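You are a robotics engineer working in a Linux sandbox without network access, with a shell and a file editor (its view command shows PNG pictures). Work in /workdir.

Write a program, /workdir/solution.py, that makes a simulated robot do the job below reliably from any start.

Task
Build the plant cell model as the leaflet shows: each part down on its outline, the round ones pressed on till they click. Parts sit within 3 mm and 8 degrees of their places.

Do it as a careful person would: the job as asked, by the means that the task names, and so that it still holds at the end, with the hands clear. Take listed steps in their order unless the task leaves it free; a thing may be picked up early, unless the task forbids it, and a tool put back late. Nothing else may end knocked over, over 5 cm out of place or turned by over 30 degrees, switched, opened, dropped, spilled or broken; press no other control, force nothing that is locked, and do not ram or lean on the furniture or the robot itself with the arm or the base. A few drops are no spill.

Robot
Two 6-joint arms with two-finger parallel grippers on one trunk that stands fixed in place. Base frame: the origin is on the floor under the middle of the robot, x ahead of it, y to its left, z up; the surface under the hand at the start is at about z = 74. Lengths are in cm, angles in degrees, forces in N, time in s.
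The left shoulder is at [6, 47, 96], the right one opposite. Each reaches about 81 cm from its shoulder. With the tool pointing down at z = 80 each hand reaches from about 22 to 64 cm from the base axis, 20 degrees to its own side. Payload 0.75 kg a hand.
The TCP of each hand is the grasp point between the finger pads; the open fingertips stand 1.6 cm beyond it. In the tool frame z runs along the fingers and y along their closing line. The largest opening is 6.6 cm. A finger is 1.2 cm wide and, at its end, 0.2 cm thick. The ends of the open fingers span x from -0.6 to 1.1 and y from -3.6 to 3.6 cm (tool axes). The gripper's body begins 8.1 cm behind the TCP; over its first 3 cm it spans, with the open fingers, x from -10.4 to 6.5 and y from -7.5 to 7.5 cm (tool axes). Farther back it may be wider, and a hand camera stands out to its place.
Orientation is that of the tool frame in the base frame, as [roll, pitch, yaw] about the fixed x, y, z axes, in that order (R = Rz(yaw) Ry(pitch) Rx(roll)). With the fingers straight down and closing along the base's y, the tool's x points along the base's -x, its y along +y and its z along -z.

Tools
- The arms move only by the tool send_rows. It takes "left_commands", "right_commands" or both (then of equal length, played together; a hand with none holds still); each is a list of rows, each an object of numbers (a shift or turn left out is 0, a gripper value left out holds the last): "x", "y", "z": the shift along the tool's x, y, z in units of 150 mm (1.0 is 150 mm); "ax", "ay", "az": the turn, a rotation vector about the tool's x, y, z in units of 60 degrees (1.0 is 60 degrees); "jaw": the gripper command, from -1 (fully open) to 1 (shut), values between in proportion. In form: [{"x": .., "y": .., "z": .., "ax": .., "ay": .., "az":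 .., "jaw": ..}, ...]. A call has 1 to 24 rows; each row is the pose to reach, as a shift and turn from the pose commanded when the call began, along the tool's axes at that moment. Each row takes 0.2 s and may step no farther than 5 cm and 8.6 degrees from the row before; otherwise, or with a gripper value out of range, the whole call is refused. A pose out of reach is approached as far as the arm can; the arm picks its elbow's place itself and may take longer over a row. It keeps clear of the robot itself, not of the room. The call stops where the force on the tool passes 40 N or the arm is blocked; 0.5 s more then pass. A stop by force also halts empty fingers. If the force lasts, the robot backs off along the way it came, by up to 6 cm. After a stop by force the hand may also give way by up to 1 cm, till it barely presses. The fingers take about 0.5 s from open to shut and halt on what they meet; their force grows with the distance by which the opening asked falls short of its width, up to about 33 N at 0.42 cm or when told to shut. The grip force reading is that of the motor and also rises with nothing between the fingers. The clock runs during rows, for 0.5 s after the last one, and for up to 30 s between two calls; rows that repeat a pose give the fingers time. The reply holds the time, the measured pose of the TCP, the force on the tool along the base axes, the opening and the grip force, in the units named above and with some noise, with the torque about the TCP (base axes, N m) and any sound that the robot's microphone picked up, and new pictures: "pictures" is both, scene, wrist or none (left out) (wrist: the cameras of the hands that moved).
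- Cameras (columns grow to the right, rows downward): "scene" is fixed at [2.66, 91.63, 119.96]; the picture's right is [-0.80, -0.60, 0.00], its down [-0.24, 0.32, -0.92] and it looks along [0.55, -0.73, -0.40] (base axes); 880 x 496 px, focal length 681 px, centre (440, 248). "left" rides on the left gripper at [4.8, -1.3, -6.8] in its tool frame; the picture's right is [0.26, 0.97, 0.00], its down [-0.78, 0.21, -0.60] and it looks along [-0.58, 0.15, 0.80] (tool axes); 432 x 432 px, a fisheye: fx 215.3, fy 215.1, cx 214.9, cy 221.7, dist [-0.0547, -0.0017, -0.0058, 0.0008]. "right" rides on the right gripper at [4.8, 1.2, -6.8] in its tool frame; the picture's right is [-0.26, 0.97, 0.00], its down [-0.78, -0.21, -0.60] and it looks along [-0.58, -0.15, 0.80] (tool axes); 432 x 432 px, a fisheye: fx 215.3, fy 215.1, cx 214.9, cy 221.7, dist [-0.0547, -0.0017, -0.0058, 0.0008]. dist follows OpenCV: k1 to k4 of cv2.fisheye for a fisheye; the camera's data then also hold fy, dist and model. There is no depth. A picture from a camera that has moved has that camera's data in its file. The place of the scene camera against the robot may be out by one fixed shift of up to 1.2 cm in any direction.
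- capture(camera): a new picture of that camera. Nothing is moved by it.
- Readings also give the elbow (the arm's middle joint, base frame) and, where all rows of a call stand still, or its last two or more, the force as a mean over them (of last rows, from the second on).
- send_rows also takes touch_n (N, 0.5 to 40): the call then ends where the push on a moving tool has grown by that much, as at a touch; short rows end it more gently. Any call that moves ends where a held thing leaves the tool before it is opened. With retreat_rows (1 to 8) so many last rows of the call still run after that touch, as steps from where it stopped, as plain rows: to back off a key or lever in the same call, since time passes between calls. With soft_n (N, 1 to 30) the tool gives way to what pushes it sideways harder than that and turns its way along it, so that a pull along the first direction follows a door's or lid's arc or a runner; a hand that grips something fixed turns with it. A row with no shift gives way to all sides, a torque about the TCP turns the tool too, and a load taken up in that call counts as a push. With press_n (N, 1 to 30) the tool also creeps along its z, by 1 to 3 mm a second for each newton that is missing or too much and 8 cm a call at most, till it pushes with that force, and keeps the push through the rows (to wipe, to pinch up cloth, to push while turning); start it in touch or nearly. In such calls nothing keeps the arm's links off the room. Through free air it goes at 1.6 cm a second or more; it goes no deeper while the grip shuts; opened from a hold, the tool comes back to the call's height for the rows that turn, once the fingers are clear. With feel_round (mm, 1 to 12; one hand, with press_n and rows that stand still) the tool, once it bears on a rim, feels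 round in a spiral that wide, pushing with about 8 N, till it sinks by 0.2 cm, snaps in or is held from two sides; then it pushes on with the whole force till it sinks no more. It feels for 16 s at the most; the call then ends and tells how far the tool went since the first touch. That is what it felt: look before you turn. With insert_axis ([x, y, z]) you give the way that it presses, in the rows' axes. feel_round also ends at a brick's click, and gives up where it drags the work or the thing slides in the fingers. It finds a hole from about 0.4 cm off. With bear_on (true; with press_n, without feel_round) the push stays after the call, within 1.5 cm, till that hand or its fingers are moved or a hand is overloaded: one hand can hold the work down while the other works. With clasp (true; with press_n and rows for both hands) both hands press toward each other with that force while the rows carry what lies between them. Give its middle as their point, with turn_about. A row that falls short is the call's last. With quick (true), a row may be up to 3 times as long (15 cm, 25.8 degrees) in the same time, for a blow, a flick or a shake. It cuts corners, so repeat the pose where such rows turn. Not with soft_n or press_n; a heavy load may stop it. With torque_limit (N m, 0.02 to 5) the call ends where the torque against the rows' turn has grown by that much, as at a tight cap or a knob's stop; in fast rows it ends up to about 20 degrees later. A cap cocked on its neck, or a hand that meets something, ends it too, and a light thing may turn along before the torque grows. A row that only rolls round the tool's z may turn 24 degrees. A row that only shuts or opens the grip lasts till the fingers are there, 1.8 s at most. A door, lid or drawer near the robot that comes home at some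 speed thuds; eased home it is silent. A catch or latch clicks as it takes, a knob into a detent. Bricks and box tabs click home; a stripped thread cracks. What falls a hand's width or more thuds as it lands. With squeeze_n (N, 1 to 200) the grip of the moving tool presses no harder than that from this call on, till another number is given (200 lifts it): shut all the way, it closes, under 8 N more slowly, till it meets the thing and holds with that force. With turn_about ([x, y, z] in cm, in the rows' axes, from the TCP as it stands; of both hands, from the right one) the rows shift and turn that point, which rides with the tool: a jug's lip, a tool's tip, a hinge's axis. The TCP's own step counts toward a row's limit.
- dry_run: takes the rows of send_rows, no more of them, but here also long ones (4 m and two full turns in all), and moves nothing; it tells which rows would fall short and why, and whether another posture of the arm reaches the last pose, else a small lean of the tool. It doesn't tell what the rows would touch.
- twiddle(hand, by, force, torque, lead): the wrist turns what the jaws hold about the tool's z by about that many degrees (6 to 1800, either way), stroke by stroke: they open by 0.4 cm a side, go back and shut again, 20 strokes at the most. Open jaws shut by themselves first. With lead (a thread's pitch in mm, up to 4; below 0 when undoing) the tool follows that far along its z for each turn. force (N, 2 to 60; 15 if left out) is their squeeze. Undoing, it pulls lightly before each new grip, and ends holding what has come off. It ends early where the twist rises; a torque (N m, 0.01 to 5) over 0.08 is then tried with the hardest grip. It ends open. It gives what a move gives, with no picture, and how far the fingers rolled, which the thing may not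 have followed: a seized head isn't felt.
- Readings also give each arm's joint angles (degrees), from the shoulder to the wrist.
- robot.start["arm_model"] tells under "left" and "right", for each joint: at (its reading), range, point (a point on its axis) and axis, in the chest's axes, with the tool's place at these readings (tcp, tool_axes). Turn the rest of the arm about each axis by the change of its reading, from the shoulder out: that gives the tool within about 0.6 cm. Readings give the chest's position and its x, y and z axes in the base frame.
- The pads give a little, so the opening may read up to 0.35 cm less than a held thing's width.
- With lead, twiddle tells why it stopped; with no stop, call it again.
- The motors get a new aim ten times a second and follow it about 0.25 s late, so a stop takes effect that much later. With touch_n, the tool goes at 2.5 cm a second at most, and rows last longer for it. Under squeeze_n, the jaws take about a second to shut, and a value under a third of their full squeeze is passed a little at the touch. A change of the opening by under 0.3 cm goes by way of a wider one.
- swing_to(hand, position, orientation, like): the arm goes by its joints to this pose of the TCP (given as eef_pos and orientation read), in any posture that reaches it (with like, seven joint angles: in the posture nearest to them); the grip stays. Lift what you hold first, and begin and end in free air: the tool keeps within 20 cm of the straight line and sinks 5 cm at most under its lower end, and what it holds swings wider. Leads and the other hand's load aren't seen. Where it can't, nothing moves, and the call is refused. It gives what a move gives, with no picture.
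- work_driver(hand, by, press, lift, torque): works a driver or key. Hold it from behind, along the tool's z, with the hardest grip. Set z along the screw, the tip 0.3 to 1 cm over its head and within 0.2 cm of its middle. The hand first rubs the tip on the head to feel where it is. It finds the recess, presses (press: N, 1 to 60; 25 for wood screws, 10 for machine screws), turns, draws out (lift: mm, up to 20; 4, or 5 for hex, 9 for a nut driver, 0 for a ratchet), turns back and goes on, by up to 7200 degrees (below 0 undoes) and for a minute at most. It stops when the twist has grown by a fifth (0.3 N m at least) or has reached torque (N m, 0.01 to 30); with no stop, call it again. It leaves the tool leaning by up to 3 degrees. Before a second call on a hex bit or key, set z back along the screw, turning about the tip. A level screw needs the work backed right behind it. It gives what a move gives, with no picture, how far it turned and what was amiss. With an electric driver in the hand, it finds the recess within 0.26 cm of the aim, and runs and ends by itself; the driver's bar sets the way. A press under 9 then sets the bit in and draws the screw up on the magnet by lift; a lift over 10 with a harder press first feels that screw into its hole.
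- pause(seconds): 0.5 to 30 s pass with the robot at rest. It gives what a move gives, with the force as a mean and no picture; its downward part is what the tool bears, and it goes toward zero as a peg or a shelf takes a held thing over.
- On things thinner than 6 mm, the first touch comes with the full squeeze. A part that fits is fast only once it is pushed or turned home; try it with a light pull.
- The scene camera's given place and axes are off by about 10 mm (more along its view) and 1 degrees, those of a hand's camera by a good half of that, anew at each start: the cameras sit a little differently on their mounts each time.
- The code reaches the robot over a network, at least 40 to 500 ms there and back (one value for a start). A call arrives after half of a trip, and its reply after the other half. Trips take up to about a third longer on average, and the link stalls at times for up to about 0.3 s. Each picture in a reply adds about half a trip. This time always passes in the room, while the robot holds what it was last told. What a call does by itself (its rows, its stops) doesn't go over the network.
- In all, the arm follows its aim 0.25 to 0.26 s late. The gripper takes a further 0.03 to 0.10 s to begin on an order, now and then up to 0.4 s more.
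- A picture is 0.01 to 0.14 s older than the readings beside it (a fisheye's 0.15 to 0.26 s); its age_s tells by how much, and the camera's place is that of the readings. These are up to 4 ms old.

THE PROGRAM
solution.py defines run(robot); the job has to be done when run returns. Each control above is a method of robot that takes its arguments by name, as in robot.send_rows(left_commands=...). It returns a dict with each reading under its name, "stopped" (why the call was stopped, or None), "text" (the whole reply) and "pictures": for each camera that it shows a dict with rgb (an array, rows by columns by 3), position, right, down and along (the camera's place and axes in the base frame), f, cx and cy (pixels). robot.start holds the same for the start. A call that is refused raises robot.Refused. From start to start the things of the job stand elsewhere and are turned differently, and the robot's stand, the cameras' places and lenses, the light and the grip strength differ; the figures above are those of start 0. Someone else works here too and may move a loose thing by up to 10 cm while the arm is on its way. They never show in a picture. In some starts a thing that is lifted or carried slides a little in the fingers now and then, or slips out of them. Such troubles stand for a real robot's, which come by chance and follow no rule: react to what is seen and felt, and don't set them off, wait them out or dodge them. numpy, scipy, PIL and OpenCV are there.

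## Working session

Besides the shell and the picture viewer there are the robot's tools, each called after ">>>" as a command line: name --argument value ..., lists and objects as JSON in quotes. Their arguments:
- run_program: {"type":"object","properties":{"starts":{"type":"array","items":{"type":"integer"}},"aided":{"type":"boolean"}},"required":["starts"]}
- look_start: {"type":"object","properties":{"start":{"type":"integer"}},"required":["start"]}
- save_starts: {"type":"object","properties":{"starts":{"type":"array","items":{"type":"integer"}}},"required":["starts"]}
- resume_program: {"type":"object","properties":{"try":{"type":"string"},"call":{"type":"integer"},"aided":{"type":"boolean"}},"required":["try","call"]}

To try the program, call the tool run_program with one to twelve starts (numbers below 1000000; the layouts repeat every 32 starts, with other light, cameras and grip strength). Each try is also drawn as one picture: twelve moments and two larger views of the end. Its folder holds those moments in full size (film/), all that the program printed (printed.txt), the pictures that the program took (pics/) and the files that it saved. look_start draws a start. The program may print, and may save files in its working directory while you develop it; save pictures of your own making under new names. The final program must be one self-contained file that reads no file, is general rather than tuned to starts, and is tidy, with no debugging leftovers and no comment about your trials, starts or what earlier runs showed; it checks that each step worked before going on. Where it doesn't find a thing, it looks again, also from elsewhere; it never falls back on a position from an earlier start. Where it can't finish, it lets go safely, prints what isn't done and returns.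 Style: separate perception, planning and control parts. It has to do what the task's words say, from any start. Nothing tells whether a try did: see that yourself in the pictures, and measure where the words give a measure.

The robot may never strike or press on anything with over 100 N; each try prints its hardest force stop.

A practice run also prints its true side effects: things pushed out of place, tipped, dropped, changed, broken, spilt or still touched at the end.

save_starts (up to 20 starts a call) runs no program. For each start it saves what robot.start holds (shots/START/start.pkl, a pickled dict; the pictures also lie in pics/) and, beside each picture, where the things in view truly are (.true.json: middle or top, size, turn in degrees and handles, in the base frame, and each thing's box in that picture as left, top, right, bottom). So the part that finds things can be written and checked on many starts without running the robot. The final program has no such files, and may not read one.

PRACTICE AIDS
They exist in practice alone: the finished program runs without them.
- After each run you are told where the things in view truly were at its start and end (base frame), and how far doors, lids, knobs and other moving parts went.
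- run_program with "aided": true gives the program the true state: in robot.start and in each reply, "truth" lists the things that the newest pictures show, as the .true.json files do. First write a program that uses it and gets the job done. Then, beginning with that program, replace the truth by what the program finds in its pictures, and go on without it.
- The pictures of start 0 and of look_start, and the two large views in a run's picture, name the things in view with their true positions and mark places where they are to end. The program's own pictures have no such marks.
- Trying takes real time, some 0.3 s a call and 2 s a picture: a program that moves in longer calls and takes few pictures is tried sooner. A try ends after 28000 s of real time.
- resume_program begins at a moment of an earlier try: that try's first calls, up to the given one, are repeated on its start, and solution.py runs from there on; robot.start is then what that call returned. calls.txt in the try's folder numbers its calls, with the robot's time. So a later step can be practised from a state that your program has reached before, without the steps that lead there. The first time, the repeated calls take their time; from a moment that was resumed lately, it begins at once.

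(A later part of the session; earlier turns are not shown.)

```bash
cd /workdir && cat src/60_plan.py
```

```text
# ======================================================================
# Planning
# ======================================================================

TILTS = np.array([-20, -10, 0, 10, 15, 20, 25, 30, 35, 40, 45, 50, 55])
HEADINGS = np.arange(0, 360, 15)
HOP_COST = 3.0


class Obstacles:
    """Height maps of all that a hand must keep clear of, but for the part that it handles."""

    BODY = np.array([[x, y, -8.1] for x in (-10.4, -6, -2, 2.5, 6.5) for y in (-7, -3.5, 0, 3.5, 7)] + [[5.5, 0, -6.3]])
    FINGER = np.array([[x, y, Fingers.TIP - depth] for depth in (0, 0.6, 1.3, 2.2, 3.4, 4.8)
                       for x in (-0.17 - 0.36 * depth, 0.3, 0.82 + 0.2 * depth)
                       for y in (0.1 * depth, 0.18 + 0.44 * depth)])

    def __init__(self, bench, without=None):
        terrain = self.terrain = bench.terrain
        inside = -off_base(bench.base, terrain.points)
        self.kit = np.float32((FLOOR_Z + RIM_HEIGHT * (inside < RIM_WIDTH)) * (inside > 0))
        for part in bench.parts + bench.placed_parts:
            if part is not without:
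                terrain.paint(self.kit, part.footprint(), part.body[:, 2].max())
        self.kit_grown, self.terrain_grown = (cv2.dilate(heights, np.ones((15, 15)))
                                              for heights in (self.kit, terrain.heights))
        self.rims = cv2.dilate(terrain.heights, cv2.getStructuringElement(cv2.MORPH_ELLIPSE, (5, 5)))

    def _sinks(self, heights, tools, points):
        """How deep the points of each tool pose sink into a height map."""
        placed = points @ np.swapaxes(tools[..., :3, :3], -1, -2) + tools[..., None, :3, 3]
        return (self.terrain.at(heights, placed) - placed[..., 2]).max(-1)

    def _fingers(self, gap):
        finger = self.FINGER + (0, gap / 2, 0)
        return np.vstack([finger, finger * (1, -1, 1)])

    def cost(self, tools, gaps=()):
        """The cost of coming near things with the hand's body and, at the given gaps, with its fingers."""
        checks = [(self.kit_grown, self.BODY, 0.8, 5), (self.terrain_grown, self.BODY, 0.5, 1)]
        if len(gaps):
            fingers = np.vstack([self._fingers(gap) for gap in gaps])
            checks += [(self.kit, fingers, 0.1, 10), (self.terrain.heights, fingers, 0.15, 10),
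                       (self.rims, fingers, 0.3, 3)]
        return sum(weight * np.maximum(self._sinks(heights, tools, points) + margin, 0)
                   for heights, points, margin, weight in checks)

    def headroom(self, tools, gap, load=np.zeros((0, 3))):
        """How far the hand, with the points of its load, stays above everything along a path of tool poses."""
        points = np.vstack([self.BODY, self._fingers(gap), load])
        return -self._sinks(np.maximum(self.kit_grown, self.terrain_grown), tools, points).max()

    def free_spots(self, radius, keep_clear=None):
        """Places on bare, level ground with that much room all round."""
        terrain, taken = self.terrain, np.float32(self.kit > 0)
        if keep_clear is not None:
            terrain.paint(taken, keep_clear, 1)
        free = (terrain.depth_within(terrain.level) > radius + 1) & (terrain.depth_within(taken == 0) > radius + 2.5)
        spots = np.dstack([terrain.points[..., :2], terrain.heights])
        return spots[::8, ::8][free[::8, ::8]]


def beam_clearance(tools):
    """How far the hand stays from the beam that carries the arms along the table's near edge."""
    corners = np.vstack([Obstacles.BODY, [[0, 5, -3], [0, -5, -3]]])
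    x, z = (tools[..., axis, :3] @ corners.T + tools[..., axis, 3:] for axis in (0, 2))
    return np.hypot(np.maximum(x - 14, 0), np.maximum(z - 77, 0)).min(-1) - 5


def strain(arm, tools):
    """The cost of an arm's posture at tool poses and just above them; infinite where it can't work.

    An arm is unsteady when it is nearly stretched out or its wrist is nearly straight.
    """
    kinematics, costs = arm.kinematics, []
    for poses in (tools, raised(tools, 4)):
        joints = kinematics.inverse(poses) - arm.model.offsets
        stretch, roll, bend = np.linalg.norm(kinematics.wrist(poses), axis=-1), abs(joints[..., 3]), joints[..., 4]
        leeway = np.minimum(joints - kinematics.limits[:, 0], kinematics.limits[:, 1] - joints)
        fits = ((leeway > (5, 1, 5, 5, 5, 8)).all(-1) & (bend > 9) & (roll < 105)
                & (stretch < kinematics.upper_arm + kinematics.forearm - 0.6))
        overshoots = [(stretch - 55) / 4, (stretch - 57.8) / 0.8, (32 - stretch) / 6, roll / 100, (28 - bend) / 14,
                      (60 - leeway[..., 5]) / 60, (6 - leeway[..., 1]) / 2]
        costs.append(np.where(fits, np.square(np.maximum(overshoots, 0)).sum(0), np.inf))
    return np.maximum(*costs) + np.square(tilt_of(tools) / 35) + np.square(np.maximum(2.5 - beam_clearance(tools), 0))


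def strain_at_slot(arm, tools):
    """Fitting a part asks for a more upright hand than taking it."""
    return 1.5 * strain(arm, tools) + np.square(np.maximum(tilt_of(tools) - 22, 0) / 8)


def grips(height, headings, tilts):
    """Tool poses, in the frame of a thing's foot, that grip its middle with the fingertips at that height."""
    axes, angle = tool_axes(headings, tilts), np.radians(tilts)
    rise = height + (Fingers.TIP - GRIP_POINT[2]) * np.cos(angle) + 0.5 * abs(np.sin(angle))
    return frame(np.multiply.outer(rise, (0, 0, 1)) - axes @ GRIP_POINT, axes)


def width_across(kind, skew):
    """A part's width between fingers whose heading is skewed against its length."""
    ring = oval(kind.length / 2, kind.width / 2, kind.power, 96)[0] @ level_axes(skew)
    return 2 * abs(ring[abs(ring[:, 0]) < 1.0, 1]).max()


def repeats(tools, height, failed_grips):
    """How often the fingers have failed along about the same line and at about the same height."""
    return sum(np.exp(-np.square(wrap(heading_of(tools) - heading, 180) / 25) - np.square((height - level) / 0.5))
               for heading, level in failed_grips)


def fitting_yaws(kind):
    return HEADINGS if kind.round else np.array([0, 180])


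@dataclass
class Pick:
    """A way to take a part: the tool's pose in the part's frame, the fingertips' height, and how wide to open."""
    cost: float
    arm: object
    part: Part
    grip: np.ndarray
    height: float
    gap: float


@dataclass
class Put:
    """A way to put a held part down: its pose in the room, on its slot or on a spot of the table."""
    cost: float
    pose: np.ndarray
    on_slot: bool


class Route:
    """The cheapest ways to bring a part to its slot, set down and taken anew on the way where one grip won't do.

    Costs are tabled by arm, by hold (across the part, or by its ends) and by the hand's tilt.
    """

    def __init__(self, arms, bench, slot, part=None, pull=None):
        """Given a pull of the base, the part is only taken out of its way."""
        kind = self.kind = slot.kind
        self.arms, self.pull = arms, pull
        self.obstacles = Obstacles(bench, without=part)
        self.goal = (pull.end if pull else bench.base) @ slot.pose
        self.holds = (0,) if kind.round or kind.length > WIDEST_GAP - 0.8 else (0, 90)
        helds = inverse(grips(kind.grip_height, np.array(self.holds)[:, None], TILTS))
        self.direct = np.array([[self._cost_at_slot(arm, held).min(0) for held in helds] for arm in arms])

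    @property
    def _goals(self):
        return self.goal @ frame(axes=level_axes(fitting_yaws(self.kind)))

    def _cost_at_slot(self, arm, helds):
        """For each way round that fits the slot, the cost of each of a stack of holds."""
        tools, by_ends = self._goals[:, None] @ inverse(helds), not self.kind.round and abs(helds[0, 1, 0]) > 0.7
        cost = strain_at_slot(arm, tools) + 5 * by_ends
        gap = (self.kind.length if by_ends else self.kind.width) + 0.8
        return cost if self.pull else cost + self.obstacles.cost(tools, [gap])

    def _cost_at_spots(self, arm, tools):
        cost = strain(arm, tools)
        cost[cost < np.inf] += self.obstacles.cost(tools[cost < np.inf])
        return cost

    @staticmethod
    def _lean_cost(lean):
        """A part let go on the table at a slight lean settles by itself."""
        return np.where(abs(lean) <= 16, np.square(lean / 9), np.inf)

    @cached_property
    def spots(self):
        return self.obstacles.free_spots(self.kind.length / 2, self.pull.swept if self.pull else None)

    @cached_property
    def _by_spots(self):
        """The cost to go of a part that lies at each spot in each yaw, and of a held one that is first set down."""
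        tools = frame(self.spots)[:, None, None] @ grips(self.kind.grip_height, HEADINGS[:, None], TILTS)
        alike = len(fitting_yaws(self.kind))
        costs = np.array([self._cost_at_spots(arm, tools) for arm in self.arms])
        costs = costs.reshape(len(self.arms), len(self.spots), alike, len(HEADINGS) // alike, len(TILTS)).min(2)
        costs = np.stack([np.roll(costs, -hold // HEADINGS[1], 2) + hold / 90 for hold in self.holds], 1)
        held, leaning = self.direct, self._lean_cost(TILTS[:, None] - TILTS)
        for _ in range(3):
            lying = HOP_COST + (costs + np.minimum(held, self.direct)[:, :, None, None]).min((0, 1, 4))
            held = ((costs + lying[..., None]).min((2, 3), initial=np.inf)[:, :, None] + leaning).min(3)
        return np.tile(lying, alike), held

    def _picks(self, part, onward, short=0.0):
        """The best grips of each sort; a short grip takes the part nearer to the hand than its middle."""
        kind = self.kind
        skews = (0,) if kind.round else (0, -15, 15, -30, 30, -45, 45, 75, 90, 105)
        for skew, (height, height_cost) in itertools.product(skews, kind.grip_heights):
            width, hold = width_across(kind, skew), int(skew > 45)
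            if width > WIDEST_GAP - 0.6 or hold >= len(self.holds):
                continue
            choices = grips(height, skew + fitting_yaws(kind)[:, None], TILTS)
            choices = shifted(choices, short * unit(choices[..., :3, 0] * (1, 1, 0)))
            tools = part.pose @ choices
            extra = (height_cost + hold + np.square((skew - 90 * hold) / 12)
                     + 2 * repeats(tools, height, part.failed_grips))
            by_arm = [strain(arm, tools) + extra + rest[hold] for arm, rest in zip(self.arms, onward)]
            for room, room_cost in ((2.0, 0), (1.1, 0.7)):
                gap = min(width + room, WIDEST_GAP)
                crowding = self.obstacles.cost(tools, np.linspace(width, gap, 3)) + room_cost
                for arm, costs in zip(self.arms, by_arm + crowding):
                    yield Pick(costs.min(), arm, part, choices[best_of(costs)], height, gap)

    def pick(self, part, favourite=None):
        """The best way to take the part; the arm that is at work already is slightly favoured."""
        def cheapest(onward, short=0.0):
            return min(self._picks(part, onward, short), key=lambda pick: pick.cost - 0.3 * (pick.arm is favourite))

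        if not self.pull:
            pick = cheapest(self.direct)
            if pick.cost < self.direct.min() + HOP_COST + 1:
                return pick
        by_spot = self._by_spots[1]
        pick = cheapest(by_spot if self.pull else np.minimum(by_spot, self.direct))
        for short in np.linspace(0.3, 0.45 + (self.kind.length - self.kind.width) / 2, 3):
            if pick.cost == np.inf:
                pick = cheapest(by_spot, short)
        return pick

    def put(self, arm, held, onto_slot):
        """The best place for the part that an arm holds, with the pose held in its tool."""
        best = Put(np.inf, self.goal, True)
        if onto_slot and not self.pull:
            costs = self._cost_at_slot(arm, held[None])
            best = Put(costs.min(), self._goals[costs.argmin()], True)
        if best.cost < self.direct.min() + HOP_COST or not len(self.spots):
            return best
        for lean in (0, -6, 6, -11, 11, -16, 16):
            axes = turn(lean * held[1, :3])
            rest = frame((0, 0, -(SHAPES[self.kind].cloud @ axes[2]).min()), axes)
            poses = frame(self.spots[:, None], level_axes(HEADINGS)) @ rest
            costs = (self._cost_at_spots(arm, poses @ inverse(held)) + self._by_spots[0] + self._lean_cost(lean)
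                     + 0.02 * apart(poses, arm.tool))
            if costs.min() < best.cost:
                best = Put(costs.min(), poses[best_of(costs)], False)
        return best


def best_of(costs):
    return np.unravel_index(costs.argmin(), costs.shape)


@dataclass
class Pull:
    """A way to draw the cell base nearer by its rim; grip is the tool's pose in the base's frame."""
    start: np.ndarray
    distance: float
    cost: float = 0.0
    arm: object = None
    grip: np.ndarray = None

    @property
    def end(self):
        return shifted(self.start, (-self.distance, 0, 0))

    @property
    def swept(self):
        return np.vstack([base_corners(self.start), base_corners(self.end)])

    def room(self, terrain):
        """How far each cell of the map is from the ground that the base sweeps."""
        area = np.zeros_like(terrain.heights)
        terrain.paint(area, self.swept, 1)
        return terrain.depth_within(area == 0)

    def blockers(self, bench):
        room = self.room(bench.terrain)
        return [part for part in bench.loose_parts
                if bench.terrain.at(room, part.body).min() < 1.8 and off_base(self.start, part.middle) > 0]


class PullPlanner:
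    """Weighs drawing the cell base toward the robot, for slots that the arms reach only at a slant or not at all."""

    NEAREST = 23.0
    GAP = 2.6

    def __init__(self, arms, bench):
        self.arms, self.bench = arms, bench

    def _effort(self, base):
        """Roughly what the open slots would cost with the base at that pose."""
        total = 0
        for kind in KINDS:
            slots = [slot for slot in self.bench.open_slots if slot.kind == kind]
            if slots:
                costs = rough_costs(self.arms, base, slots, self.bench.loose(kind))
                total += costs[linear_sum_assignment(costs)].sum()
        return total

    def _rim_grips(self):
        """Grips on the near rim, with a cost that grows with their distance from the line of the pull."""
        base = self.bench.base
        corners = np.c_[octagon(*np.subtract(BASE_HALF, RIM_WIDTH / 2), BASE_CORNER - 0.3 * RIM_WIDTH), np.zeros(8)]
        feet = np.array([frame(a + share * (b - a), level_axes(bearing(b - a)))
                         for a, b in zip(corners, np.roll(corners, -1, 0))
                         for share in np.linspace(0, 1, int(np.linalg.norm(b - a) / 1.3) + 1)[1:-1]])
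        offsets = feet[:, :3, 3] @ base[:3, :3].T
        near = (offsets[:, 0] < 0) & (abs(offsets[:, 1]) < 6)
        choices = feet[near, None, None] @ grips(0.15, np.array([[0], [180]]), TILTS[TILTS <= 30])
        return choices, np.square(offsets[near, 1] / 2.5)[:, None, None] + self._crowding(base @ choices)

    def _crowding(self, tools):
        return Obstacles(replace(self.bench, parts=[])).cost(tools, [self.GAP])

    def best(self):
        bench, terrain = self.bench, self.bench.terrain
        choices, grip_costs = self._rim_grips()
        pulls = [Pull(bench.base, 0.0, self._effort(bench.base))]
        for distance in np.arange(base_corners(bench.base)[:, 0].min() - self.NEAREST, 3, -2.0):
            pull = Pull(bench.base, distance)
            if (terrain.heights[pull.room(terrain) == 0] > TABLE_Z + 2).any():
                continue
            effort = self._effort(pull.end) + 1.3 * HOP_COST * (1 + len(pull.blockers(bench))) + 0.1 * distance
            for arm in self.arms:
                costs = grip_costs + np.maximum(*(strain(arm, base @ choices) for base in (pull.start, pull.end)))
                pulls.append(replace(pull, cost=effort + costs.min(), arm=arm, grip=choices[best_of(costs)]))
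        return min(pulls, key=lambda pull: pull.cost)


def rough_costs(arms, base, slots, parts):
    """What each of some slots would cost with each of some parts of their kind, leaving obstacles aside."""
    def by_tilt(measure, pose):
        kind = slots[0].kind
        tools = pose @ grips(kind.grip_height, fitting_yaws(kind)[:, None], TILTS)
        return np.array([measure(arm, tools).min(0) for arm in arms])

    costs = np.zeros((len(slots), len(parts)))
    takes = [by_tilt(strain, part.pose) for part in parts]
    for row, slot in enumerate(slots):
        put = by_tilt(strain_at_slot, base @ slot.pose)
        for column, (part, take) in enumerate(zip(parts, takes)):
            reach = np.array([np.linalg.norm((part.middle - arm.kinematics.shoulder)[:2]) for arm in arms])
            by_spot = put.min(1) + 1.5 * HOP_COST + np.clip(reach - 50, 0, 25) / 3
            costs[row, column] = min((take + put).min(), by_spot.min(), 100)
    return costs


def choose_part(arms, bench, slot):
    """The loose part that suits a slot best, given its kind's other open slots; one on the base comes first."""
    parts = bench.sure(slot.kind) or bench.loose(slot.kind)
    parts = [part for part in parts if off_base(bench.base, part.middle) < 0] or parts
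    slots = [slot] + [other for other in bench.open_slots if other.kind == slot.kind and other != slot]
    return parts[linear_sum_assignment(rough_costs(arms, bench.base, slots[:len(parts)], parts))[1][0]]
```

```bash
cd /workdir && cat src/85_handling.py src/90_main.py
```

```text
# ======================================================================
# Control: handling the parts
# ======================================================================

class Slipped(Setback):
    """A part has left the hand."""


class Jammed(Setback):
    """A part won't go on its slot as it is held."""


@dataclass
class Load:
    """A part in a hand: its pose in the tool, the opening that holds it, and where it was taken."""
    arm: Arm
    kind: Kind
    held: np.ndarray
    width: float
    origin: np.ndarray

    @property
    def pose(self):
        return self.arm.tool @ self.held

    @property
    def foot(self):
        return self.held[:3, 3]

    @property
    def points(self):
        return carry(self.held, SHAPES[self.kind].cloud[::4])

    @property
    def lost(self):
        return self.arm.gap < min(self.width, self.kind.width) - 0.7

    def tool_for(self, pose):
        return pose @ inverse(self.held)

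    def miss(self, pose):
        """The twist from a pose to where the part is."""
        return twist_of(inverse(pose) @ self.pose)


class Handling:
    """Taking, carrying and setting down one part; each step checks itself and raises Setback if it fails."""

    ABOVE = 4.0

    def __init__(self, hands):
        self.hands, self.bench = hands, hands.bench

    def take(self, pick):
        arm, part, kind = pick.arm, pick.part, pick.part.kind
        planned = part.pose
        part.failed_grips.append((heading_of(planned @ pick.grip), pick.height))
        self.hands.go(arm, raised(planned @ pick.grip, self.ABOVE), pick.gap)
        if not self.bench.confirm(part, self.hands.look(arm)):
            raise Setback(f"the {kind.name} wasn't seen where it was")
        if apart(part.pose, planned) > 1.5 or abs(yaw_of(inverse(planned) @ part.pose)) > 12:
            part.failed_grips.pop()
            raise Setback(f"the {kind.name} has moved")
        if apart(part.pose @ pick.grip, arm.tool) > 0.4:
            arm.move(raised(part.pose @ pick.grip, self.ABOVE - 1), free=True)
        try:
            self._surround(pick)
            return self._close_on(pick)
        except Setback:
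            arm.grip(pick.gap)
            arm.move(raised(arm.tool, self.ABOVE))
            raise

    def _surround(self, pick):
        """Brings the open fingers down round the part, correcting by sight."""
        arm, part, kind = pick.arm, pick.part, pick.part.kind
        ground = self.bench.ground(part.middle)
        room = np.array((0.14, 0.25, 0.23) if kind.dome else (0.3, 0.25, 0.3))
        arrived = arm.move(part.pose @ pick.grip, step=1.0)
        for attempt, leniency in enumerate((1, 1.2, 1.4, 1.7)):
            if attempt:
                arrived = arm.settle(part.pose @ pick.grip, GRIP_POINT, 0.06, tries=2)
            pose, support = refit_standing(self.hands.look(arm), kind, part.pose, ground, 0.7, (-6, 0, 6))
            if support < 0.5:
                part.sureness = 0.4
            if support < 0.5 or not arrived:
                break
            level = part.pose[2, 3] if attempt else standing_level(pose[2, 3], ground)
            part.move_to(drawn_to_height(pose, arm.camera, level))
            miss = carry(arm.tool, GRIP_POINT) - carry(part.pose @ pick.grip, GRIP_POINT) + (0, 0, 0.06)
            if (abs(miss @ level_axes(heading_of(arm.tool))) < leniency * room).all():
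                return
        raise Setback(f"the fingers didn't get round the {kind.name}")

    def _close_on(self, pick):
        """Shuts the fingers gently, and firmly only once the part is seen to sit well between them."""
        arm, part, kind = pick.arm, pick.part, pick.part.kind
        arm.grip(0, squeeze=8)
        planned, skew = inverse(pick.grip), wrap(heading_of(pick.grip), 90)
        width = kind.length if abs(planned[1, 0]) > 0.7 and not kind.round else kind.width
        before = inverse(arm.tool) @ part.pose
        guess = arm.tool @ shifted(before, (0, -before[1, 3], 0))
        pose, support = refit_standing(self.hands.look(arm), kind, guess, self.bench.ground(part.middle), 0.5,
                                       np.arange(min(skew, 0) - 8, max(skew, 0) + 9, 4))
        held = inverse(arm.tool) @ pose
        along, across, depth = abs(held - planned)[:3, 3]
        if support > 0.5:
            part.move_to(pose)
            if along < (0.35 if kind.round else 0.8) and across < 0.2 and depth < 0.45 and abs(arm.gap - width) < 0.3:
                arm.grip(0)
                if -0.4 < arm.gap - width < 0.15:
                    self.bench.parts.remove(part)
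                    return Load(arm, kind, held, arm.gap, pose)
        raise Setback(f"the grip on the {kind.name} didn't hold")

    def check(self, load):
        """Raises Slipped if the part is no longer between the fingers."""
        if "left the tool" in (load.arm.stopped or ""):
            load.arm.grip(0)
        if load.lost:
            self.bench.parts.append(Part(load.kind, levelled(load.pose, self.bench.ground(load.pose[:3, 3])), 0.5))
            load.arm.grip(load.width + 1.5)
            raise Slipped(f"the {load.kind.name} slipped out")

    def carry(self, load, pose):
        try:
            self.hands.go(load.arm, load.tool_for(pose), load=load.points)
        finally:
            self.check(load)

    def release(self, load):
        arm = load.arm
        arm.grip(min(arm.gap + 1.1, WIDEST_GAP))
        arm.move(raised(arm.tool, self.ABOVE))

    def press_again(self, load, slot):
        """Presses a round part down where it sits; it counts as placed unless it pops off as it is let go."""
        load.arm.nudge(load.tool_for(raised(load.pose, -0.4)), load.foot, free=False)
        clicks = self.hands.ear.clicks
        self.release(load)
        self.bench.placed.append(slot)
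        if self.hands.ear.clicks < clicks:
            self.bench.reopen(slot)

    def set_down(self, load, pose):
        self.carry(load, raised(pose, 1.8))
        load.arm.move(load.tool_for(raised(pose, -0.2)), step=0.5)
        self.check(load)
        if load.miss(pose)[2] > 1.3:
            raise Setback(f"there is something under the {load.kind.name}")
        self._let_go(load)

    def abandon(self, load):
        """Lowers the part onto whatever is under it, and leaves it there."""
        foot = load.pose[:3, 3]
        load.arm.move(raised(load.arm.tool, self.bench.ground(foot) - foot[2]), step=0.5)
        self._let_go(load)

    def _let_go(self, load):
        self.bench.parts.append(Part(load.kind, levelled(load.pose, self.bench.ground(load.pose[:3, 3]))))
        self.release(load)

    def pull_base(self, pull):
        arm, start = pull.arm, pull.start
        self.hands.go(arm, raised(start @ pull.grip, self.ABOVE), PullPlanner.GAP)
        base = self.hands.find_base(arm)
        if apart(base, start) > 1.5:
            raise Setback("the cell base isn't where it was")
        arm.move(raised(base @ pull.grip, 2), free=True)
        arm.move(base @ pull.grip, step=0.7)
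        arm.grip(0)
        if arm.gap > RIM_WIDTH - 0.5:
            grip = inverse(self.bench.base) @ arm.tool
            arm.move(shifted(arm.tool, (-pull.distance, 0, 0)), step=1.0)
            self.bench.base = levelled(arm.tool @ inverse(grip), FLOOR_Z)
            arm.move(arm.tool)
        arm.grip(PullPlanner.GAP)
        arm.move(raised(arm.tool, self.ABOVE + 3))
        if self.hands.find_base(arm)[0, 3] > pull.end[0, 3] + 3:
            raise Setback("the cell base didn't come along")


class Fitting:
    """Puts a held part on its slot: over it by sight, down by feel, and home till it clicks if it is round."""

    HIGH = 3.2
    HOVER = 1.2
    TRIES = 6
    PLAIN_TRIES = 3

    def __init__(self, handling, load, slot, pose):
        self.handling, self.hands, self.bench = handling, handling.hands, handling.bench
        self.load, self.arm, self.slot = load, load.arm, slot
        self.goal, self.place = pose, inverse(self.bench.base) @ pose
        self.entry = 0.65 if slot.kind.round else 0.55
        self.clicks_before = self.hands.ear.clicks

    def run(self):
        self.handling.carry(self.load, raised(self.goal, self.HIGH))
        self._sight()
        for attempt in range(self.TRIES):
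            self._line_up()
            if self._snap_on(attempt) if self.slot.kind.round else self._lay_on(attempt):
                self.handling.release(self.load)
                return self._verify()
            self._back_off()
        raise Jammed(f"the {self.slot.kind.name} wouldn't go down")

    def _sight(self):
        """Looks at the held part and at the base; either may have moved so far that a new plan is needed."""
        load, wanted = self.load, self.load.tool_for(self.goal)
        self.handling.check(load)
        view = self.hands.look(self.arm)
        load.held = refit_held(view, load.kind, load.held)[0]
        view.cover(carry(load.pose, SHAPES[load.kind].cloud))
        base = self.hands.see_base(view)
        if base is None:
            self.hands.find_base(self.arm, load)
            raise Setback("the cell base wasn't in sight")
        self.goal = base @ self.place
        change = twist_of(inverse(wanted) @ load.tool_for(self.goal))
        if np.linalg.norm(change[:3]) > 2 or np.linalg.norm(change[3:]) > 8:
            raise Setback("the cell base or the held part has moved")

    @property
    def _height(self):
        return self.load.miss(self.goal)[2]

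    @property
    def _held_up(self):
        return self._height > self.HOVER + 0.4

    @property
    def _hover(self):
        """Where the part waits so as to sink squarely onto its peg or rib."""
        above = np.clip(self._height, self.HOVER - 0.15, self.HOVER + 0.1) - self.entry
        return shifted(raised(self.goal, self.entry), above * self.arm.sinking_way(self.load.foot))

    def _line_up(self):
        load = self.load
        for _ in range(4):
            if not self.arm.settle(load.tool_for(self._hover), load.foot, 0.05, tries=4):
                self.handling.check(load)
                raise Setback(f"the {self.arm.side} hand was stopped over the cell base")
            self._sight()
            if apart(load.pose, self._hover) < 0.07 and abs(load.miss(self.goal)[5]) < 1 and not self._held_up:
                break
        if apart(load.pose, self._hover) > 0.3 or self._held_up:
            raise Setback(f"the {load.kind.name} can't be brought over its place")

    def _enter(self):
        """Lowers the part, and presses it down if it passes over its peg or rib."""
        self.clicks_before = self.hands.ear.clicks
        self.arm.sink(self.load.foot, self._height - 0.2)
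        if -0.2 < self._height - self.entry < 0 and not self._clicked:
            self.arm.sink(self.load.foot, 0.3)
        self.handling.check(self.load)
        if self._height > self.entry - 0.15 and not self._clicked:
            return False
        home = raised(self.goal, -0.4 if self.slot.kind.round else -0.25)
        self.arm.nudge(self.load.tool_for(home), self.load.foot, free=False)
        self.handling.check(self.load)
        return True

    @property
    def _clicked(self):
        return self.hands.ear.clicks > self.clicks_before

    def _snap_on(self, attempt):
        if (self._enter() or attempt >= self.PLAIN_TRIES) and not self._clicked:
            self.arm.feel_in(12 + 2 * attempt)
        return self._clicked

    def _lay_on(self, attempt):
        if not self._enter():
            if attempt < self.PLAIN_TRIES:
                return False
            self.arm.feel_in(5)
        self._sight()
        miss = self.load.miss(self.goal)
        return np.linalg.norm(miss[:2]) < 0.25 and miss[2] < 0.35 and np.linalg.norm(miss[3:5]) < 7

    def _back_off(self):
        arm = self.arm
        if not arm.aim_known:
            arm.move(raised(arm.tool, self.HIGH))
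            arm.swing(arm.tool)
        else:
            arm.move(raised(arm.tool, max(self.HOVER - self._height, 0.5)), step=0.5)
        self._sight()

    def _verify(self):
        """Books the part as placed if it has clicked and stayed so, or is seen on its outline."""
        slot = self.slot
        self.bench.placed.append(slot)
        if slot.kind.round and self._clicked:
            return
        view = self.hands.look(self.arm)
        base = self.hands.see_base(view)
        if slot.kind.round or seat_support(view, slot.kind, self.goal if base is None else base @ self.place) < 0.6:
            self.bench.reopen(slot)
# ======================================================================
# The job
# ======================================================================

class Builder:
    """Goes through the leaflet's steps, trying each one anew after a setback."""

    TRIES = 5

    def __init__(self, robot):
        self.hands = Hands(robot)
        self.arms, self.bench = self.hands.arms, self.hands.bench
        self.survey, self.handling = Survey(self.hands), Handling(self.hands)
        self.weighed_base = None

    def _persist(self, step, *arguments):
        for _ in range(self.TRIES):
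            try:
                return step(*arguments)
            except Setback as setback:
                last = setback
        raise last

    def _take(self, part, route):
        pick = route.pick(part, self.hands.active)
        if pick.cost == np.inf:
            part.sureness = 0.3
            raise Setback(f"the {part.kind.name} is out of reach")
        return self.handling.take(pick)

    def _move_part(self, part, slot, pull=None):
        """Takes a part once, and puts it on its slot or at least nearer to that."""
        route = Route(self.arms, self.bench, slot, part, pull)
        load, jammed = self._take(part, route), False
        for attempt in range(6):
            put = route.put(load.arm, load.held, onto_slot=attempt < 3 and not jammed)
            try:
                if put.cost == np.inf:
                    return self.handling.set_down(load, load.origin)
                if put.on_slot:
                    return Fitting(self.handling, load, slot, put.pose).run()
                return self.handling.set_down(load, put.pose)
            except Slipped:
                raise
            except Setback as setback:
                jammed |= isinstance(setback, Jammed)
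                route = Route(self.arms, self.bench, slot, pull=pull)
        self.handling.abandon(load)

    def _clear_way(self, pull):
        """Sets aside the parts that the base would push along."""
        for _ in range(self.TRIES):
            for part in pull.blockers(self.bench):
                slots = [slot for slot in self.bench.open_slots if slot.kind == part.kind]
                self._move_part(part, min(slots, key=lambda slot: apart(self.bench.base @ slot.pose, part.pose)), pull)
            self.survey.look_over(pull)
            if not pull.blockers(self.bench):
                return
        raise Setback("the way for the cell base didn't get clear")

    def _bring_base_in_reach(self):
        """Draws the base nearer if that pays; weighed anew whenever the base turns out to have moved."""
        if self.weighed_base is not None and apart(self.weighed_base, self.bench.base) < 3:
            return
        for kind in KINDS:
            self.survey.look_for(kind)
        pull = PullPlanner(self.arms, self.bench).best()
        if pull.distance:
            self._clear_way(pull)
            self.handling.pull_base(pull)
        self.weighed_base = self.bench.base

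    def _press_popped(self, latest):
        """While fewer round parts are home than placed, presses them again, beginning next to the latest slot."""
        bench, ear = self.bench, self.hands.ear
        topmost = {(slot.x, slot.y): slot for slot in bench.round_slots_filled}.values()
        for slot in sorted(topmost, key=lambda slot: apart(slot.pose, latest.pose)):
            if ear.clicks < len(bench.round_slots_filled):
                part = bench.reopen(slot)
                load = self._persist(self._take, part, Route(self.arms, bench, slot, part))
                self.handling.press_again(load, slot)
        ear.clicks = len(bench.round_slots_filled)

    def _advance(self, slot):
        """Brings a part to a slot, or one grip nearer to it."""
        self._persist(self._bring_base_in_reach)
        self.survey.look_for(slot.kind)
        if not self.bench.loose(slot.kind):
            raise Setback(f"no {slot.kind.name} was found")
        self._move_part(choose_part(self.arms, self.bench, slot), slot)
        self._press_popped(slot)

    def _fill(self, slot):
        """If a slot takes many tries, the table is mapped and the base's place weighed anew."""
        failure = Setback(f"the {slot.kind.name} didn't get to its place")
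        for attempt in range(5 * self.TRIES):
            if attempt and attempt % self.TRIES == 0:
                self._persist(self.survey.map_table)
                self.weighed_base = None
            try:
                self._advance(slot)
            except Setback as setback:
                failure = setback
            if slot in self.bench.placed:
                return
        raise failure

    def build(self):
        self._persist(self.hands.wake)
        self._persist(self.survey.calibrate)
        self._persist(self.survey.map_table)
        for _ in range(len(SLOTS) + self.TRIES):
            self._fill(self.bench.open_slots[0])
            if not self.bench.open_slots:
                self._persist(self.survey.inspect)
            if not self.bench.open_slots:
                return

    def withdraw(self):
        self._persist(self.hands.park)


def run(robot):
    builder = Builder(robot)
    for stage in (builder.build, builder.withdraw):
        try:
            stage()
        except Setback as setback:
            print(f"Stopped, because {setback}.")
    if builder.bench.open_slots:
        print("Not in place:", ", ".join(slot.kind.name for slot in builder.bench.open_slots))
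```

```bash
cd /workdir && cat src/70_arm.py src/80_skills.py
```

```text
# ======================================================================
# Control: one arm
# ======================================================================

@dataclass
class Ear:
    """Counts the round parts that are home, by the sounds with which they snap on and pop off."""
    clicks: int = 0

    def listen(self, reply):
        heard = reply.get("heard") or ""
        self.clicks += heard.count("snap") - heard.count("pop")


class Arm:
    """Moves one hand between true poses, allowing for the sag and friction of its joints."""

    SAG = np.array([0.0, 1.49, 0.34, 0.35, 0.15, 0.0])
    FRICTION = np.array([0.15, 0.35, 0.24, 0.18, 0.28, 0.18])
    LOADED_FRICTION = np.array([0.0, 0.9, 0.24, 0.0, 0.0, 0.0])
    ROW_UNITS = {"x": 15, "y": 15, "z": 15, "ax": 60, "ay": 60, "az": 60}
    ROWS_PER_CALL = 24

    def __init__(self, robot, side, ear):
        start, picture = robot.start, robot.start["pictures"][side]
        self.robot, self.side, self.outward = robot, side, 1 if side == "left" else -1
        self.kinematics = Kinematics(start["arm_model"][side], np.array(start["chest position"]))
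        self.lens = Lens(picture)
        self.ear, self.trim = ear, np.zeros(6)
        self._note(start)
        left, _, right = np.linalg.svd(np.array([picture["right"], picture["down"], picture["along"]]).T)
        self.model = ArmModel(self.kinematics, inverse(self.read_pose) @ frame(picture["position"], left @ right))
        self.aim, self.aim_known = self.read_pose, False

    def _note(self, reply):
        axes = Rotation.from_euler("xyz", reply[self.side + "_orientation"], degrees=True).as_matrix()
        self.read_pose = frame(reply[self.side + "_eef_pos"], axes)
        self.joints = self.kinematics.inverse(self.read_pose)
        angles = np.delete(reply[self.side + "_joint angles"], 2)
        if angles[2] < 35 or angles[4] < 8:
            self.joints = angles
        self.gap = reply[self.side + "_finger_gap"]
        self.stopped = reply.get("stopped") or next((key for key in reply if "out of reach" in key), None)
        self.ear.listen(reply)

    @property
    def tool(self):
        return self.model.tool(self.joints)

    @property
    def camera(self):
        return self.model.camera(self.joints)

    def heading_to(self, point):
        return bearing(point[:2] - self.kinematics.shoulder[:2])

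    def shoot(self, base):
        rgb = self.robot.capture(camera=self.side)["pictures"][self.side]["rgb"]
        return View(rgb, self.lens, self.camera, Fingers(self.model.mount, self.gap), base)

    def _sag(self, joints):
        leverage = self.kinematics.leverage(joints)
        return self.SAG * leverage + self.trim, self.FRICTION + self.LOADED_FRICTION * abs(leverage)

    def _play(self, commands, gap=None, **options):
        """Sends commanded joint angles as rows; False if the robot stopped on the way."""
        poses = []
        for pose in map(self.kinematics.forward, commands):
            last = poses[-1] if poses else self.aim
            step = twist_of(inverse(last) @ pose)
            count = int(max(np.linalg.norm(step[:3]) / 4.8, np.linalg.norm(step[3:]) / 8.4)) + 1
            poses += [last @ twist(step * k / count) for k in range(1, count + 1)]
        for first in range(0, len(poses), self.ROWS_PER_CALL):
            batch = poses[first:first + self.ROWS_PER_CALL]
            if not self._send([twist_of(inverse(self.aim) @ pose) for pose in batch], gap, **options):
                return False
            self.aim = batch[-1]
        return True

    def _send(self, steps, gap=None, **options):
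        rows = [{key: float(value / size) for (key, size), value in zip(self.ROW_UNITS.items(), step)}
                for step in steps]
        if gap is not None:
            rows = [dict(row, jaw=float(np.clip(1 - 2 * gap / WIDEST_GAP, -1, 1))) for row in rows]
        return self._call(self.robot.send_rows, **{self.side + "_commands": rows}, **options)

    def _call(self, control, **arguments):
        try:
            self._note(control(**arguments))
        except self.robot.Refused as refusal:
            self.stopped = str(refusal)
            return False
        if self.stopped:
            self._lose_aim()
        return not self.stopped

    def _lose_aim(self):
        """After a stop or a press, the commanded pose is known only roughly."""
        self.aim, self.aim_known = self.kinematics.forward(self.joints - self._sag(self.joints)[0]), False

    def follow(self, path, gap=None, free=False):
        """Goes through joint angles, each joint led by its friction, and eases the lead off at the end.

        In free air, what is left over trims the next commands.
        """
        commands, last, lead = [], self.joints, 0
        for joints in path:
            sag, friction = self._sag(joints)
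            lead = lead if joints is last else friction * np.clip((joints - last) / 0.04, -1, 1)
            commands.append(joints - sag + lead)
            last = joints
        commands += commands[-1:] * 2 + [last - sag]
        idle = np.ptp([self.joints, *path], axis=0) < 1e-6
        arrived = self._play(np.where(idle, self.kinematics.inverse(self.aim), commands), gap)
        if arrived and free:
            self.trim = np.clip(self.trim + 0.4 * np.clip(self.joints - last, -0.5, 0.5), -0.8, 0.8)
        return arrived

    def line(self, start, end, step):
        shift, swing = end[:3, 3] - start[:3, 3], turn_of(end[:3, :3] @ start[:3, :3].T)
        count = int(max(np.linalg.norm(shift) / step, np.linalg.norm(swing) / 7.5)) + 1
        return [self.model.joints(frame(start[:3, 3] + shift * k / count, turn(swing * k / count) @ start[:3, :3]))
                for k in range(1, count + 1)]

    def move(self, pose, step=1.5, free=False):
        return self.follow(self.line(self.tool, pose, step), free=free)

    def _rates(self, point):
        """Shift of a point of the tool, and turn of the tool, per degree of each joint."""
        jacobian = self.kinematics.jacobian(self.joints)
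        return jacobian[:3] + np.radians(np.cross(jacobian[3:].T, self.tool[:3, :3] @ point)).T, jacobian[3:]

    def _creep(self, change, distance, free=False):
        shares = np.linspace(0, 1, int(distance / 0.3) + 2)[1:]
        return self.follow([self.joints + share * change for share in shares], free=free)

    def nudge(self, pose, point, free=True):
        """Brings a point of the tool to where a pose nearby has it, by the joints that move most finely."""
        tool, (shifts, swings) = self.tool, self._rates(point)
        shift, swing = carry(pose, point) - carry(tool, point), turn_of(pose[:3, :3] @ tool[:3, :3].T)
        for used in ([3, 4, 5], [1, 3, 4, 5], [0, 1, 4, 5]):
            change = np.zeros(6)
            change[used] = np.linalg.lstsq(np.vstack([5 * shifts[:2], shifts[2], swings[2]])[:, used],
                                           np.r_[5 * shift[:2], shift[2], swing[2]], rcond=None)[0]
            if abs(shifts[2] @ change - shift[2]) < 0.1 and np.linalg.norm(swings @ change - swing) < 1.5:
                return self._creep(change, np.linalg.norm(shift), free)
        return self.move(pose, 0.4, free)

    def sinking_way(self, point):
        """The line, per cm of height, on which the shoulder alone moves a point of the tool."""
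        way = self._rates(point)[0][:, 1]
        return way / way[2]

    def sink(self, point, depth):
        """Lowers a point of the tool by the shoulder alone, so that friction can't bend its way."""
        return self._creep(-depth / self._rates(point)[0][2, 1] * np.eye(6)[1], depth)

    def settle(self, pose, point, tolerance, tries=5):
        """Brings a point of the tool into place, within a tolerance as seen from above."""
        for _ in range(tries):
            miss = carry(pose, point) - carry(self.tool, point)
            if np.linalg.norm(miss * (1, 1, 0.4)) < tolerance:
                break
            if not (self.nudge(pose, point) if np.linalg.norm(miss) < 0.6 else self.move(pose, 0.8, free=True)):
                return False
        return True

    def arc(self, start, end):
        """Tool poses from one to another by way of the joints, with the height on a straight ramp."""
        first, last = self.model.joints(start), self.model.joints(end)
        count = int(max(np.linalg.norm(end[:3, 3] - start[:3, 3]) / 3.5, abs(last - first).max() / 7.0)) + 1
        shares = np.linspace(0, 1, count + 1)
        poses = np.array([self.model.tool(first + share * (last - first)) for share in shares])
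        poses[:, 2, 3] = start[2, 3] + shares * (end[2, 3] - start[2, 3])
        return poses

    def travel(self, goal, height, gap=None):
        """Rises to a clear height, goes over and comes straight down to the goal."""
        up, over = (raised(end, max(height - end[2, 3], 0)) for end in (self.tool, goal))
        if not self.aim_known:
            self.move(raised(up, 1))
            self.swing(self.tool)
        path = self.line(self.tool, up, 1.8)
        path += path[-1:] + [self.model.joints(pose) for pose in self.arc(up, over)[1:]]
        if over[2, 3] > goal[2, 3] + 0.2:
            path += path[-1:] + self.line(over, goal, 1.8)
        self.trim = self.trim / 2
        if self.follow(path, gap, free=True):
            return True
        if "out of reach" in self.stopped and self.tool[2, 3] > height - 1.5:
            self.move(raised(self.tool, 5))
            return self.swing(raised(over, 5)) and self.follow(self.line(self.tool, goal, 1.8), gap)
        return False

    def swing(self, pose):
        """Goes by the joints through free air; afterwards the commanded pose is known again."""
        joints = self.model.joints(pose)
        command = joints - self.SAG * self.kinematics.leverage(joints)
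        aim = self.kinematics.forward(command)
        angles = Rotation.from_matrix(aim[:3, :3]).as_euler("xyz", degrees=True)
        if self._call(self.robot.swing_to, hand=self.side, position=aim[:3, 3].tolist(), orientation=angles.tolist(),
                      like=np.insert(command, 2, 0).tolist()):
            self.aim, self.aim_known, self.trim = aim, True, np.zeros(6)
        return not self.stopped

    def feel_in(self, force):
        """Presses straight down, and feels round for the way in if the load doesn't sink at once.

        If that doesn't end in a stop, the arm is left sprung against the work; the stop at a light touch eases it.
        """
        down = self.read_pose[:3, :3].T @ (0, 0, -1)
        if self._send([np.zeros(6)], press_n=force, feel_round=5, insert_axis=down.tolist()):
            self._send([np.r_[depth * down, 0, 0, 0] for depth in (0.2, 0.4, 0.6, 0.8)], touch_n=1)
        self._lose_aim()

    def grip(self, gap, squeeze=200):
        return self._send([np.zeros(6)], gap, squeeze_n=squeeze)


# ======================================================================
# Control: looking round
# ======================================================================

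class Setback(Exception):
    """A step didn't work; what is known of the table has been brought up to date."""


class Hands:
    """Both arms at the table: one works while the other waits aside."""

    def __init__(self, robot):
        self.ear = Ear()
        self.arms = [Arm(robot, "right", self.ear), Arm(robot, "left", self.ear)]
        self.bench = Bench(level_frame(48, 0, FLOOR_Z, 0))
        self.tracker = BaseTracker()
        self.active = None

    @staticmethod
    def _parking(arm):
        return frame((30, 42 * arm.outward, 97), tool_axes(0))

    def wake(self):
        for arm in self.arms:
            arm.swing(raised(arm.tool, 2))
        self.active = self.arms[1]
        self.park()
        self.active = self.arms[0]

    @property
    def in_turn(self):
        """The arm at work, then the other."""
        return sorted(self.arms, key=lambda arm: arm is not self.active)

    def park(self):
        if self.active:
            self.go(self.active, self._parking(self.active), WIDEST_GAP)
            self.active = None

    def try_go(self, arm, goal, gap=None, load=np.zeros((0, 3))):
        """Takes a hand to a pose, over all that is known to be in the way; False if it was stopped."""
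        if arm is not self.active:
            self.park()
            self.active = arm
        height = 85.0
        if self.bench.terrain:
            height = max(min(arm.tool[2, 3], goal[2, 3]), 80.0)
            path = arm.arc(*(raised(end, max(height - end[2, 3], 0)) for end in (arm.tool, goal)))
            path[:, 2, 3] = height
            height += np.clip(1.3 - Obstacles(self.bench).headroom(path, gap or arm.gap, load), 0, 12)
        return arm.travel(goal, height, gap)

    def go(self, arm, goal, gap=None, load=np.zeros((0, 3))):
        if not self.try_go(arm, goal, gap, load):
            raise Setback(f"the {arm.side} hand was stopped on its way")

    def look(self, arm):
        return arm.shoot(self.bench.base)

    def see_base(self, view, anew=False):
        """The base's pose as a view shows it, or None."""
        fit = (self.tracker.discover if anew else self.tracker.locate)(view, self.bench.placed)
        if fit is None:
            return None
        view.base = self.bench.base = levelled(view.pose @ fit.pose, FLOOR_Z)
        return view.pose @ fit.pose

    def find_base(self, arm, load=None):
        """The base's pose, seen from where the hand is or else from higher up."""
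        for lookout in (None, (44, 14, 94), (44, 0, 94), (50, 28, 94)):
            if lookout:
                place = np.multiply(lookout, (1, arm.outward, 1))
                self.try_go(arm, frame(place, tool_axes(arm.heading_to(place), 10)))
            view = self.look(arm)
            if load:
                view.cover(carry(load.pose, SHAPES[load.kind].cloud))
            base = self.see_base(view)
            if base is not None:
                return base
        raise Setback("the cell base wasn't found")

    def look_at(self, point, swivel=0.0):
        """A close view of a point on the table, from as near above it as an arm comes."""
        arm = self.active if self.active and abs(point[1]) < 8 else self.arms[int(point[1] > 0)]
        heading, backs = arm.heading_to(point), np.arange(-10, 40, 2)
        places = np.r_[point[:2], max(point[2] + 6, 83)] - backs[:, None] * heading_vector(heading)
        tools = frame(places, tool_axes(heading + swivel, np.minimum(backs, 20)))
        costs = np.maximum(strain(arm, tools) + Obstacles(self.bench).cost(tools, [WIDEST_GAP]), 4)
        if costs.min() < 12:
            self.try_go(arm, tools[np.argmin(costs + 0.01 * abs(backs - 0.5))], WIDEST_GAP)
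        return self.look(arm)


class Survey:
    """Finds the cell base, calibrates both arms on it, and maps the table."""

    STATIONS = ((38, 10, -15), (54, 22, 10), (62, 44, 10), (38, 46, -15))
    CALIBRATION_VIEWS = ((-70, 0, 84), (0, 0, 90), (0, 30, 85), (100, 0, 84), (150, -20, 86),
                         (45, 30, 84), (-45, 30, 84), (0, 15, 83), (125, -25, 85))

    def __init__(self, hands):
        self.hands, self.bench = hands, hands.bench
        self.calibration = Calibration([arm.model for arm in hands.arms])

    def _tour(self, height=95.0, heading=0.0):
        """Views of the whole table."""
        for arm, (x, y, tilt) in itertools.product(self.hands.in_turn, self.STATIONS):
            if self.hands.try_go(arm, frame((x, y * arm.outward, height), tool_axes(heading * arm.outward, tilt))):
                yield self.hands.look(arm)

    def _calibrate_arm(self, arm):
        """Sights the base in several postures of the arm."""
        sighted = 0
        for swivel, tilt, height in self.CALIBRATION_VIEWS:
            heading = arm.heading_to(self.bench.base[:3, 3])
            tool = frame((*self.bench.base[:2, 3], height), tool_axes(heading + swivel * arm.outward, tilt))
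            tool = shifted(tool, -4 * heading_vector(heading))
            while np.linalg.norm(arm.kinematics.wrist(tool)) > 57:
                tool = shifted(tool, -heading_vector(heading))
            if sighted == 5 or not self.hands.try_go(arm, tool):
                continue
            fit = self.hands.tracker.locate(self.hands.look(arm), [])
            if fit and fit.hits > 220:
                if apart(arm.camera @ fit.pose, self.bench.base) > (6, 3, 1.5, 1.5, 1.5)[sighted]:
                    self.calibration.note_base_moved()
                self.calibration.add_sight(arm.model, arm.joints, fit.pose)
                self.calibration.solve()
                self.bench.base = levelled(arm.camera @ fit.pose, FLOOR_Z)
                sighted += 1
        if sighted < 3:
            raise Setback(f"the {arm.side} hand didn't see enough of the cell base")

    def calibrate(self):
        views = itertools.chain(self._tour(), self._tour(90, -35), self._tour(90, 35))
        if all(self.hands.see_base(view, anew=True) is None for view in views):
            raise Setback("the cell base wasn't found")
        for arm in self.hands.in_turn:
            self._calibrate_arm(arm)

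    def map_table(self):
        views = []
        for view in self._tour():
            self.hands.see_base(view)
            self.bench.update(view)
            views.append(view)
        if len(views) < len(self.STATIONS):
            raise Setback("the table couldn't be looked over")
        self.bench.terrain = Terrain(views, self.bench.loose_parts)

    def _search_views(self, kind):
        """Views of where parts of a kind were last seen, then of the whole table, then of the cell base."""
        unsure = [part for part in self.bench.vanished + self.bench.parts if part.kind == kind and part.sureness <= 0.5]
        for part in unsure[:-4:-1]:
            yield from (self.hands.look_at(part.middle, swivel) for swivel in (0, 50, -50))
        yield from self._tour(92, -25)
        yield from self._tour(88, 25)
        yield from (self.hands.look_at(corner) for corner in base_corners(self.bench.base))

    def look_for(self, kind):
        """Looks round until all the loose parts of a kind are surely known, or there is nowhere left to look."""
        views = self._search_views(kind)
        while len(self.bench.sure(kind)) < self.bench.wanted(kind) and (view := next(views, None)):
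            self.bench.update(view)

    def look_over(self, pull):
        """Looks for parts on the strip of table over which the cell base is to be drawn."""
        self.hands.go(pull.arm, frame((38, pull.start[1, 3], 92), tool_axes(0, -15)))
        view = self.hands.look(pull.arm)
        self.hands.see_base(view)
        self.bench.update(view)
        if apart(self.bench.base, pull.start) > 1.5:
            raise Setback("the cell base has moved")

    def inspect(self):
        """Looks the model over, and opens the slots again on which the parts plainly don't sit."""
        doubts = dict.fromkeys(self.bench.placed, 0)
        for swivel in (0, 0, 40, -40, 0, 70, -70):
            if not doubts:
                return
            view = self.hands.look_at((self.bench.base @ min(doubts, key=doubts.get).pose)[:3, 3], swivel)
            base = self.hands.see_base(view)
            if base is None:
                continue
            for slot in [slot for slot in doubts if shows(view, Part(slot.kind, base @ slot.pose))]:
                doubts[slot] += 1
                if seat_support(view, slot.kind, base @ slot.pose) > (0.35 if slot.kind.round else 0.6):
                    del doubts[slot]
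        for slot in [slot for slot, count in doubts.items() if count > 2]:
            self.bench.reopen(slot)
```

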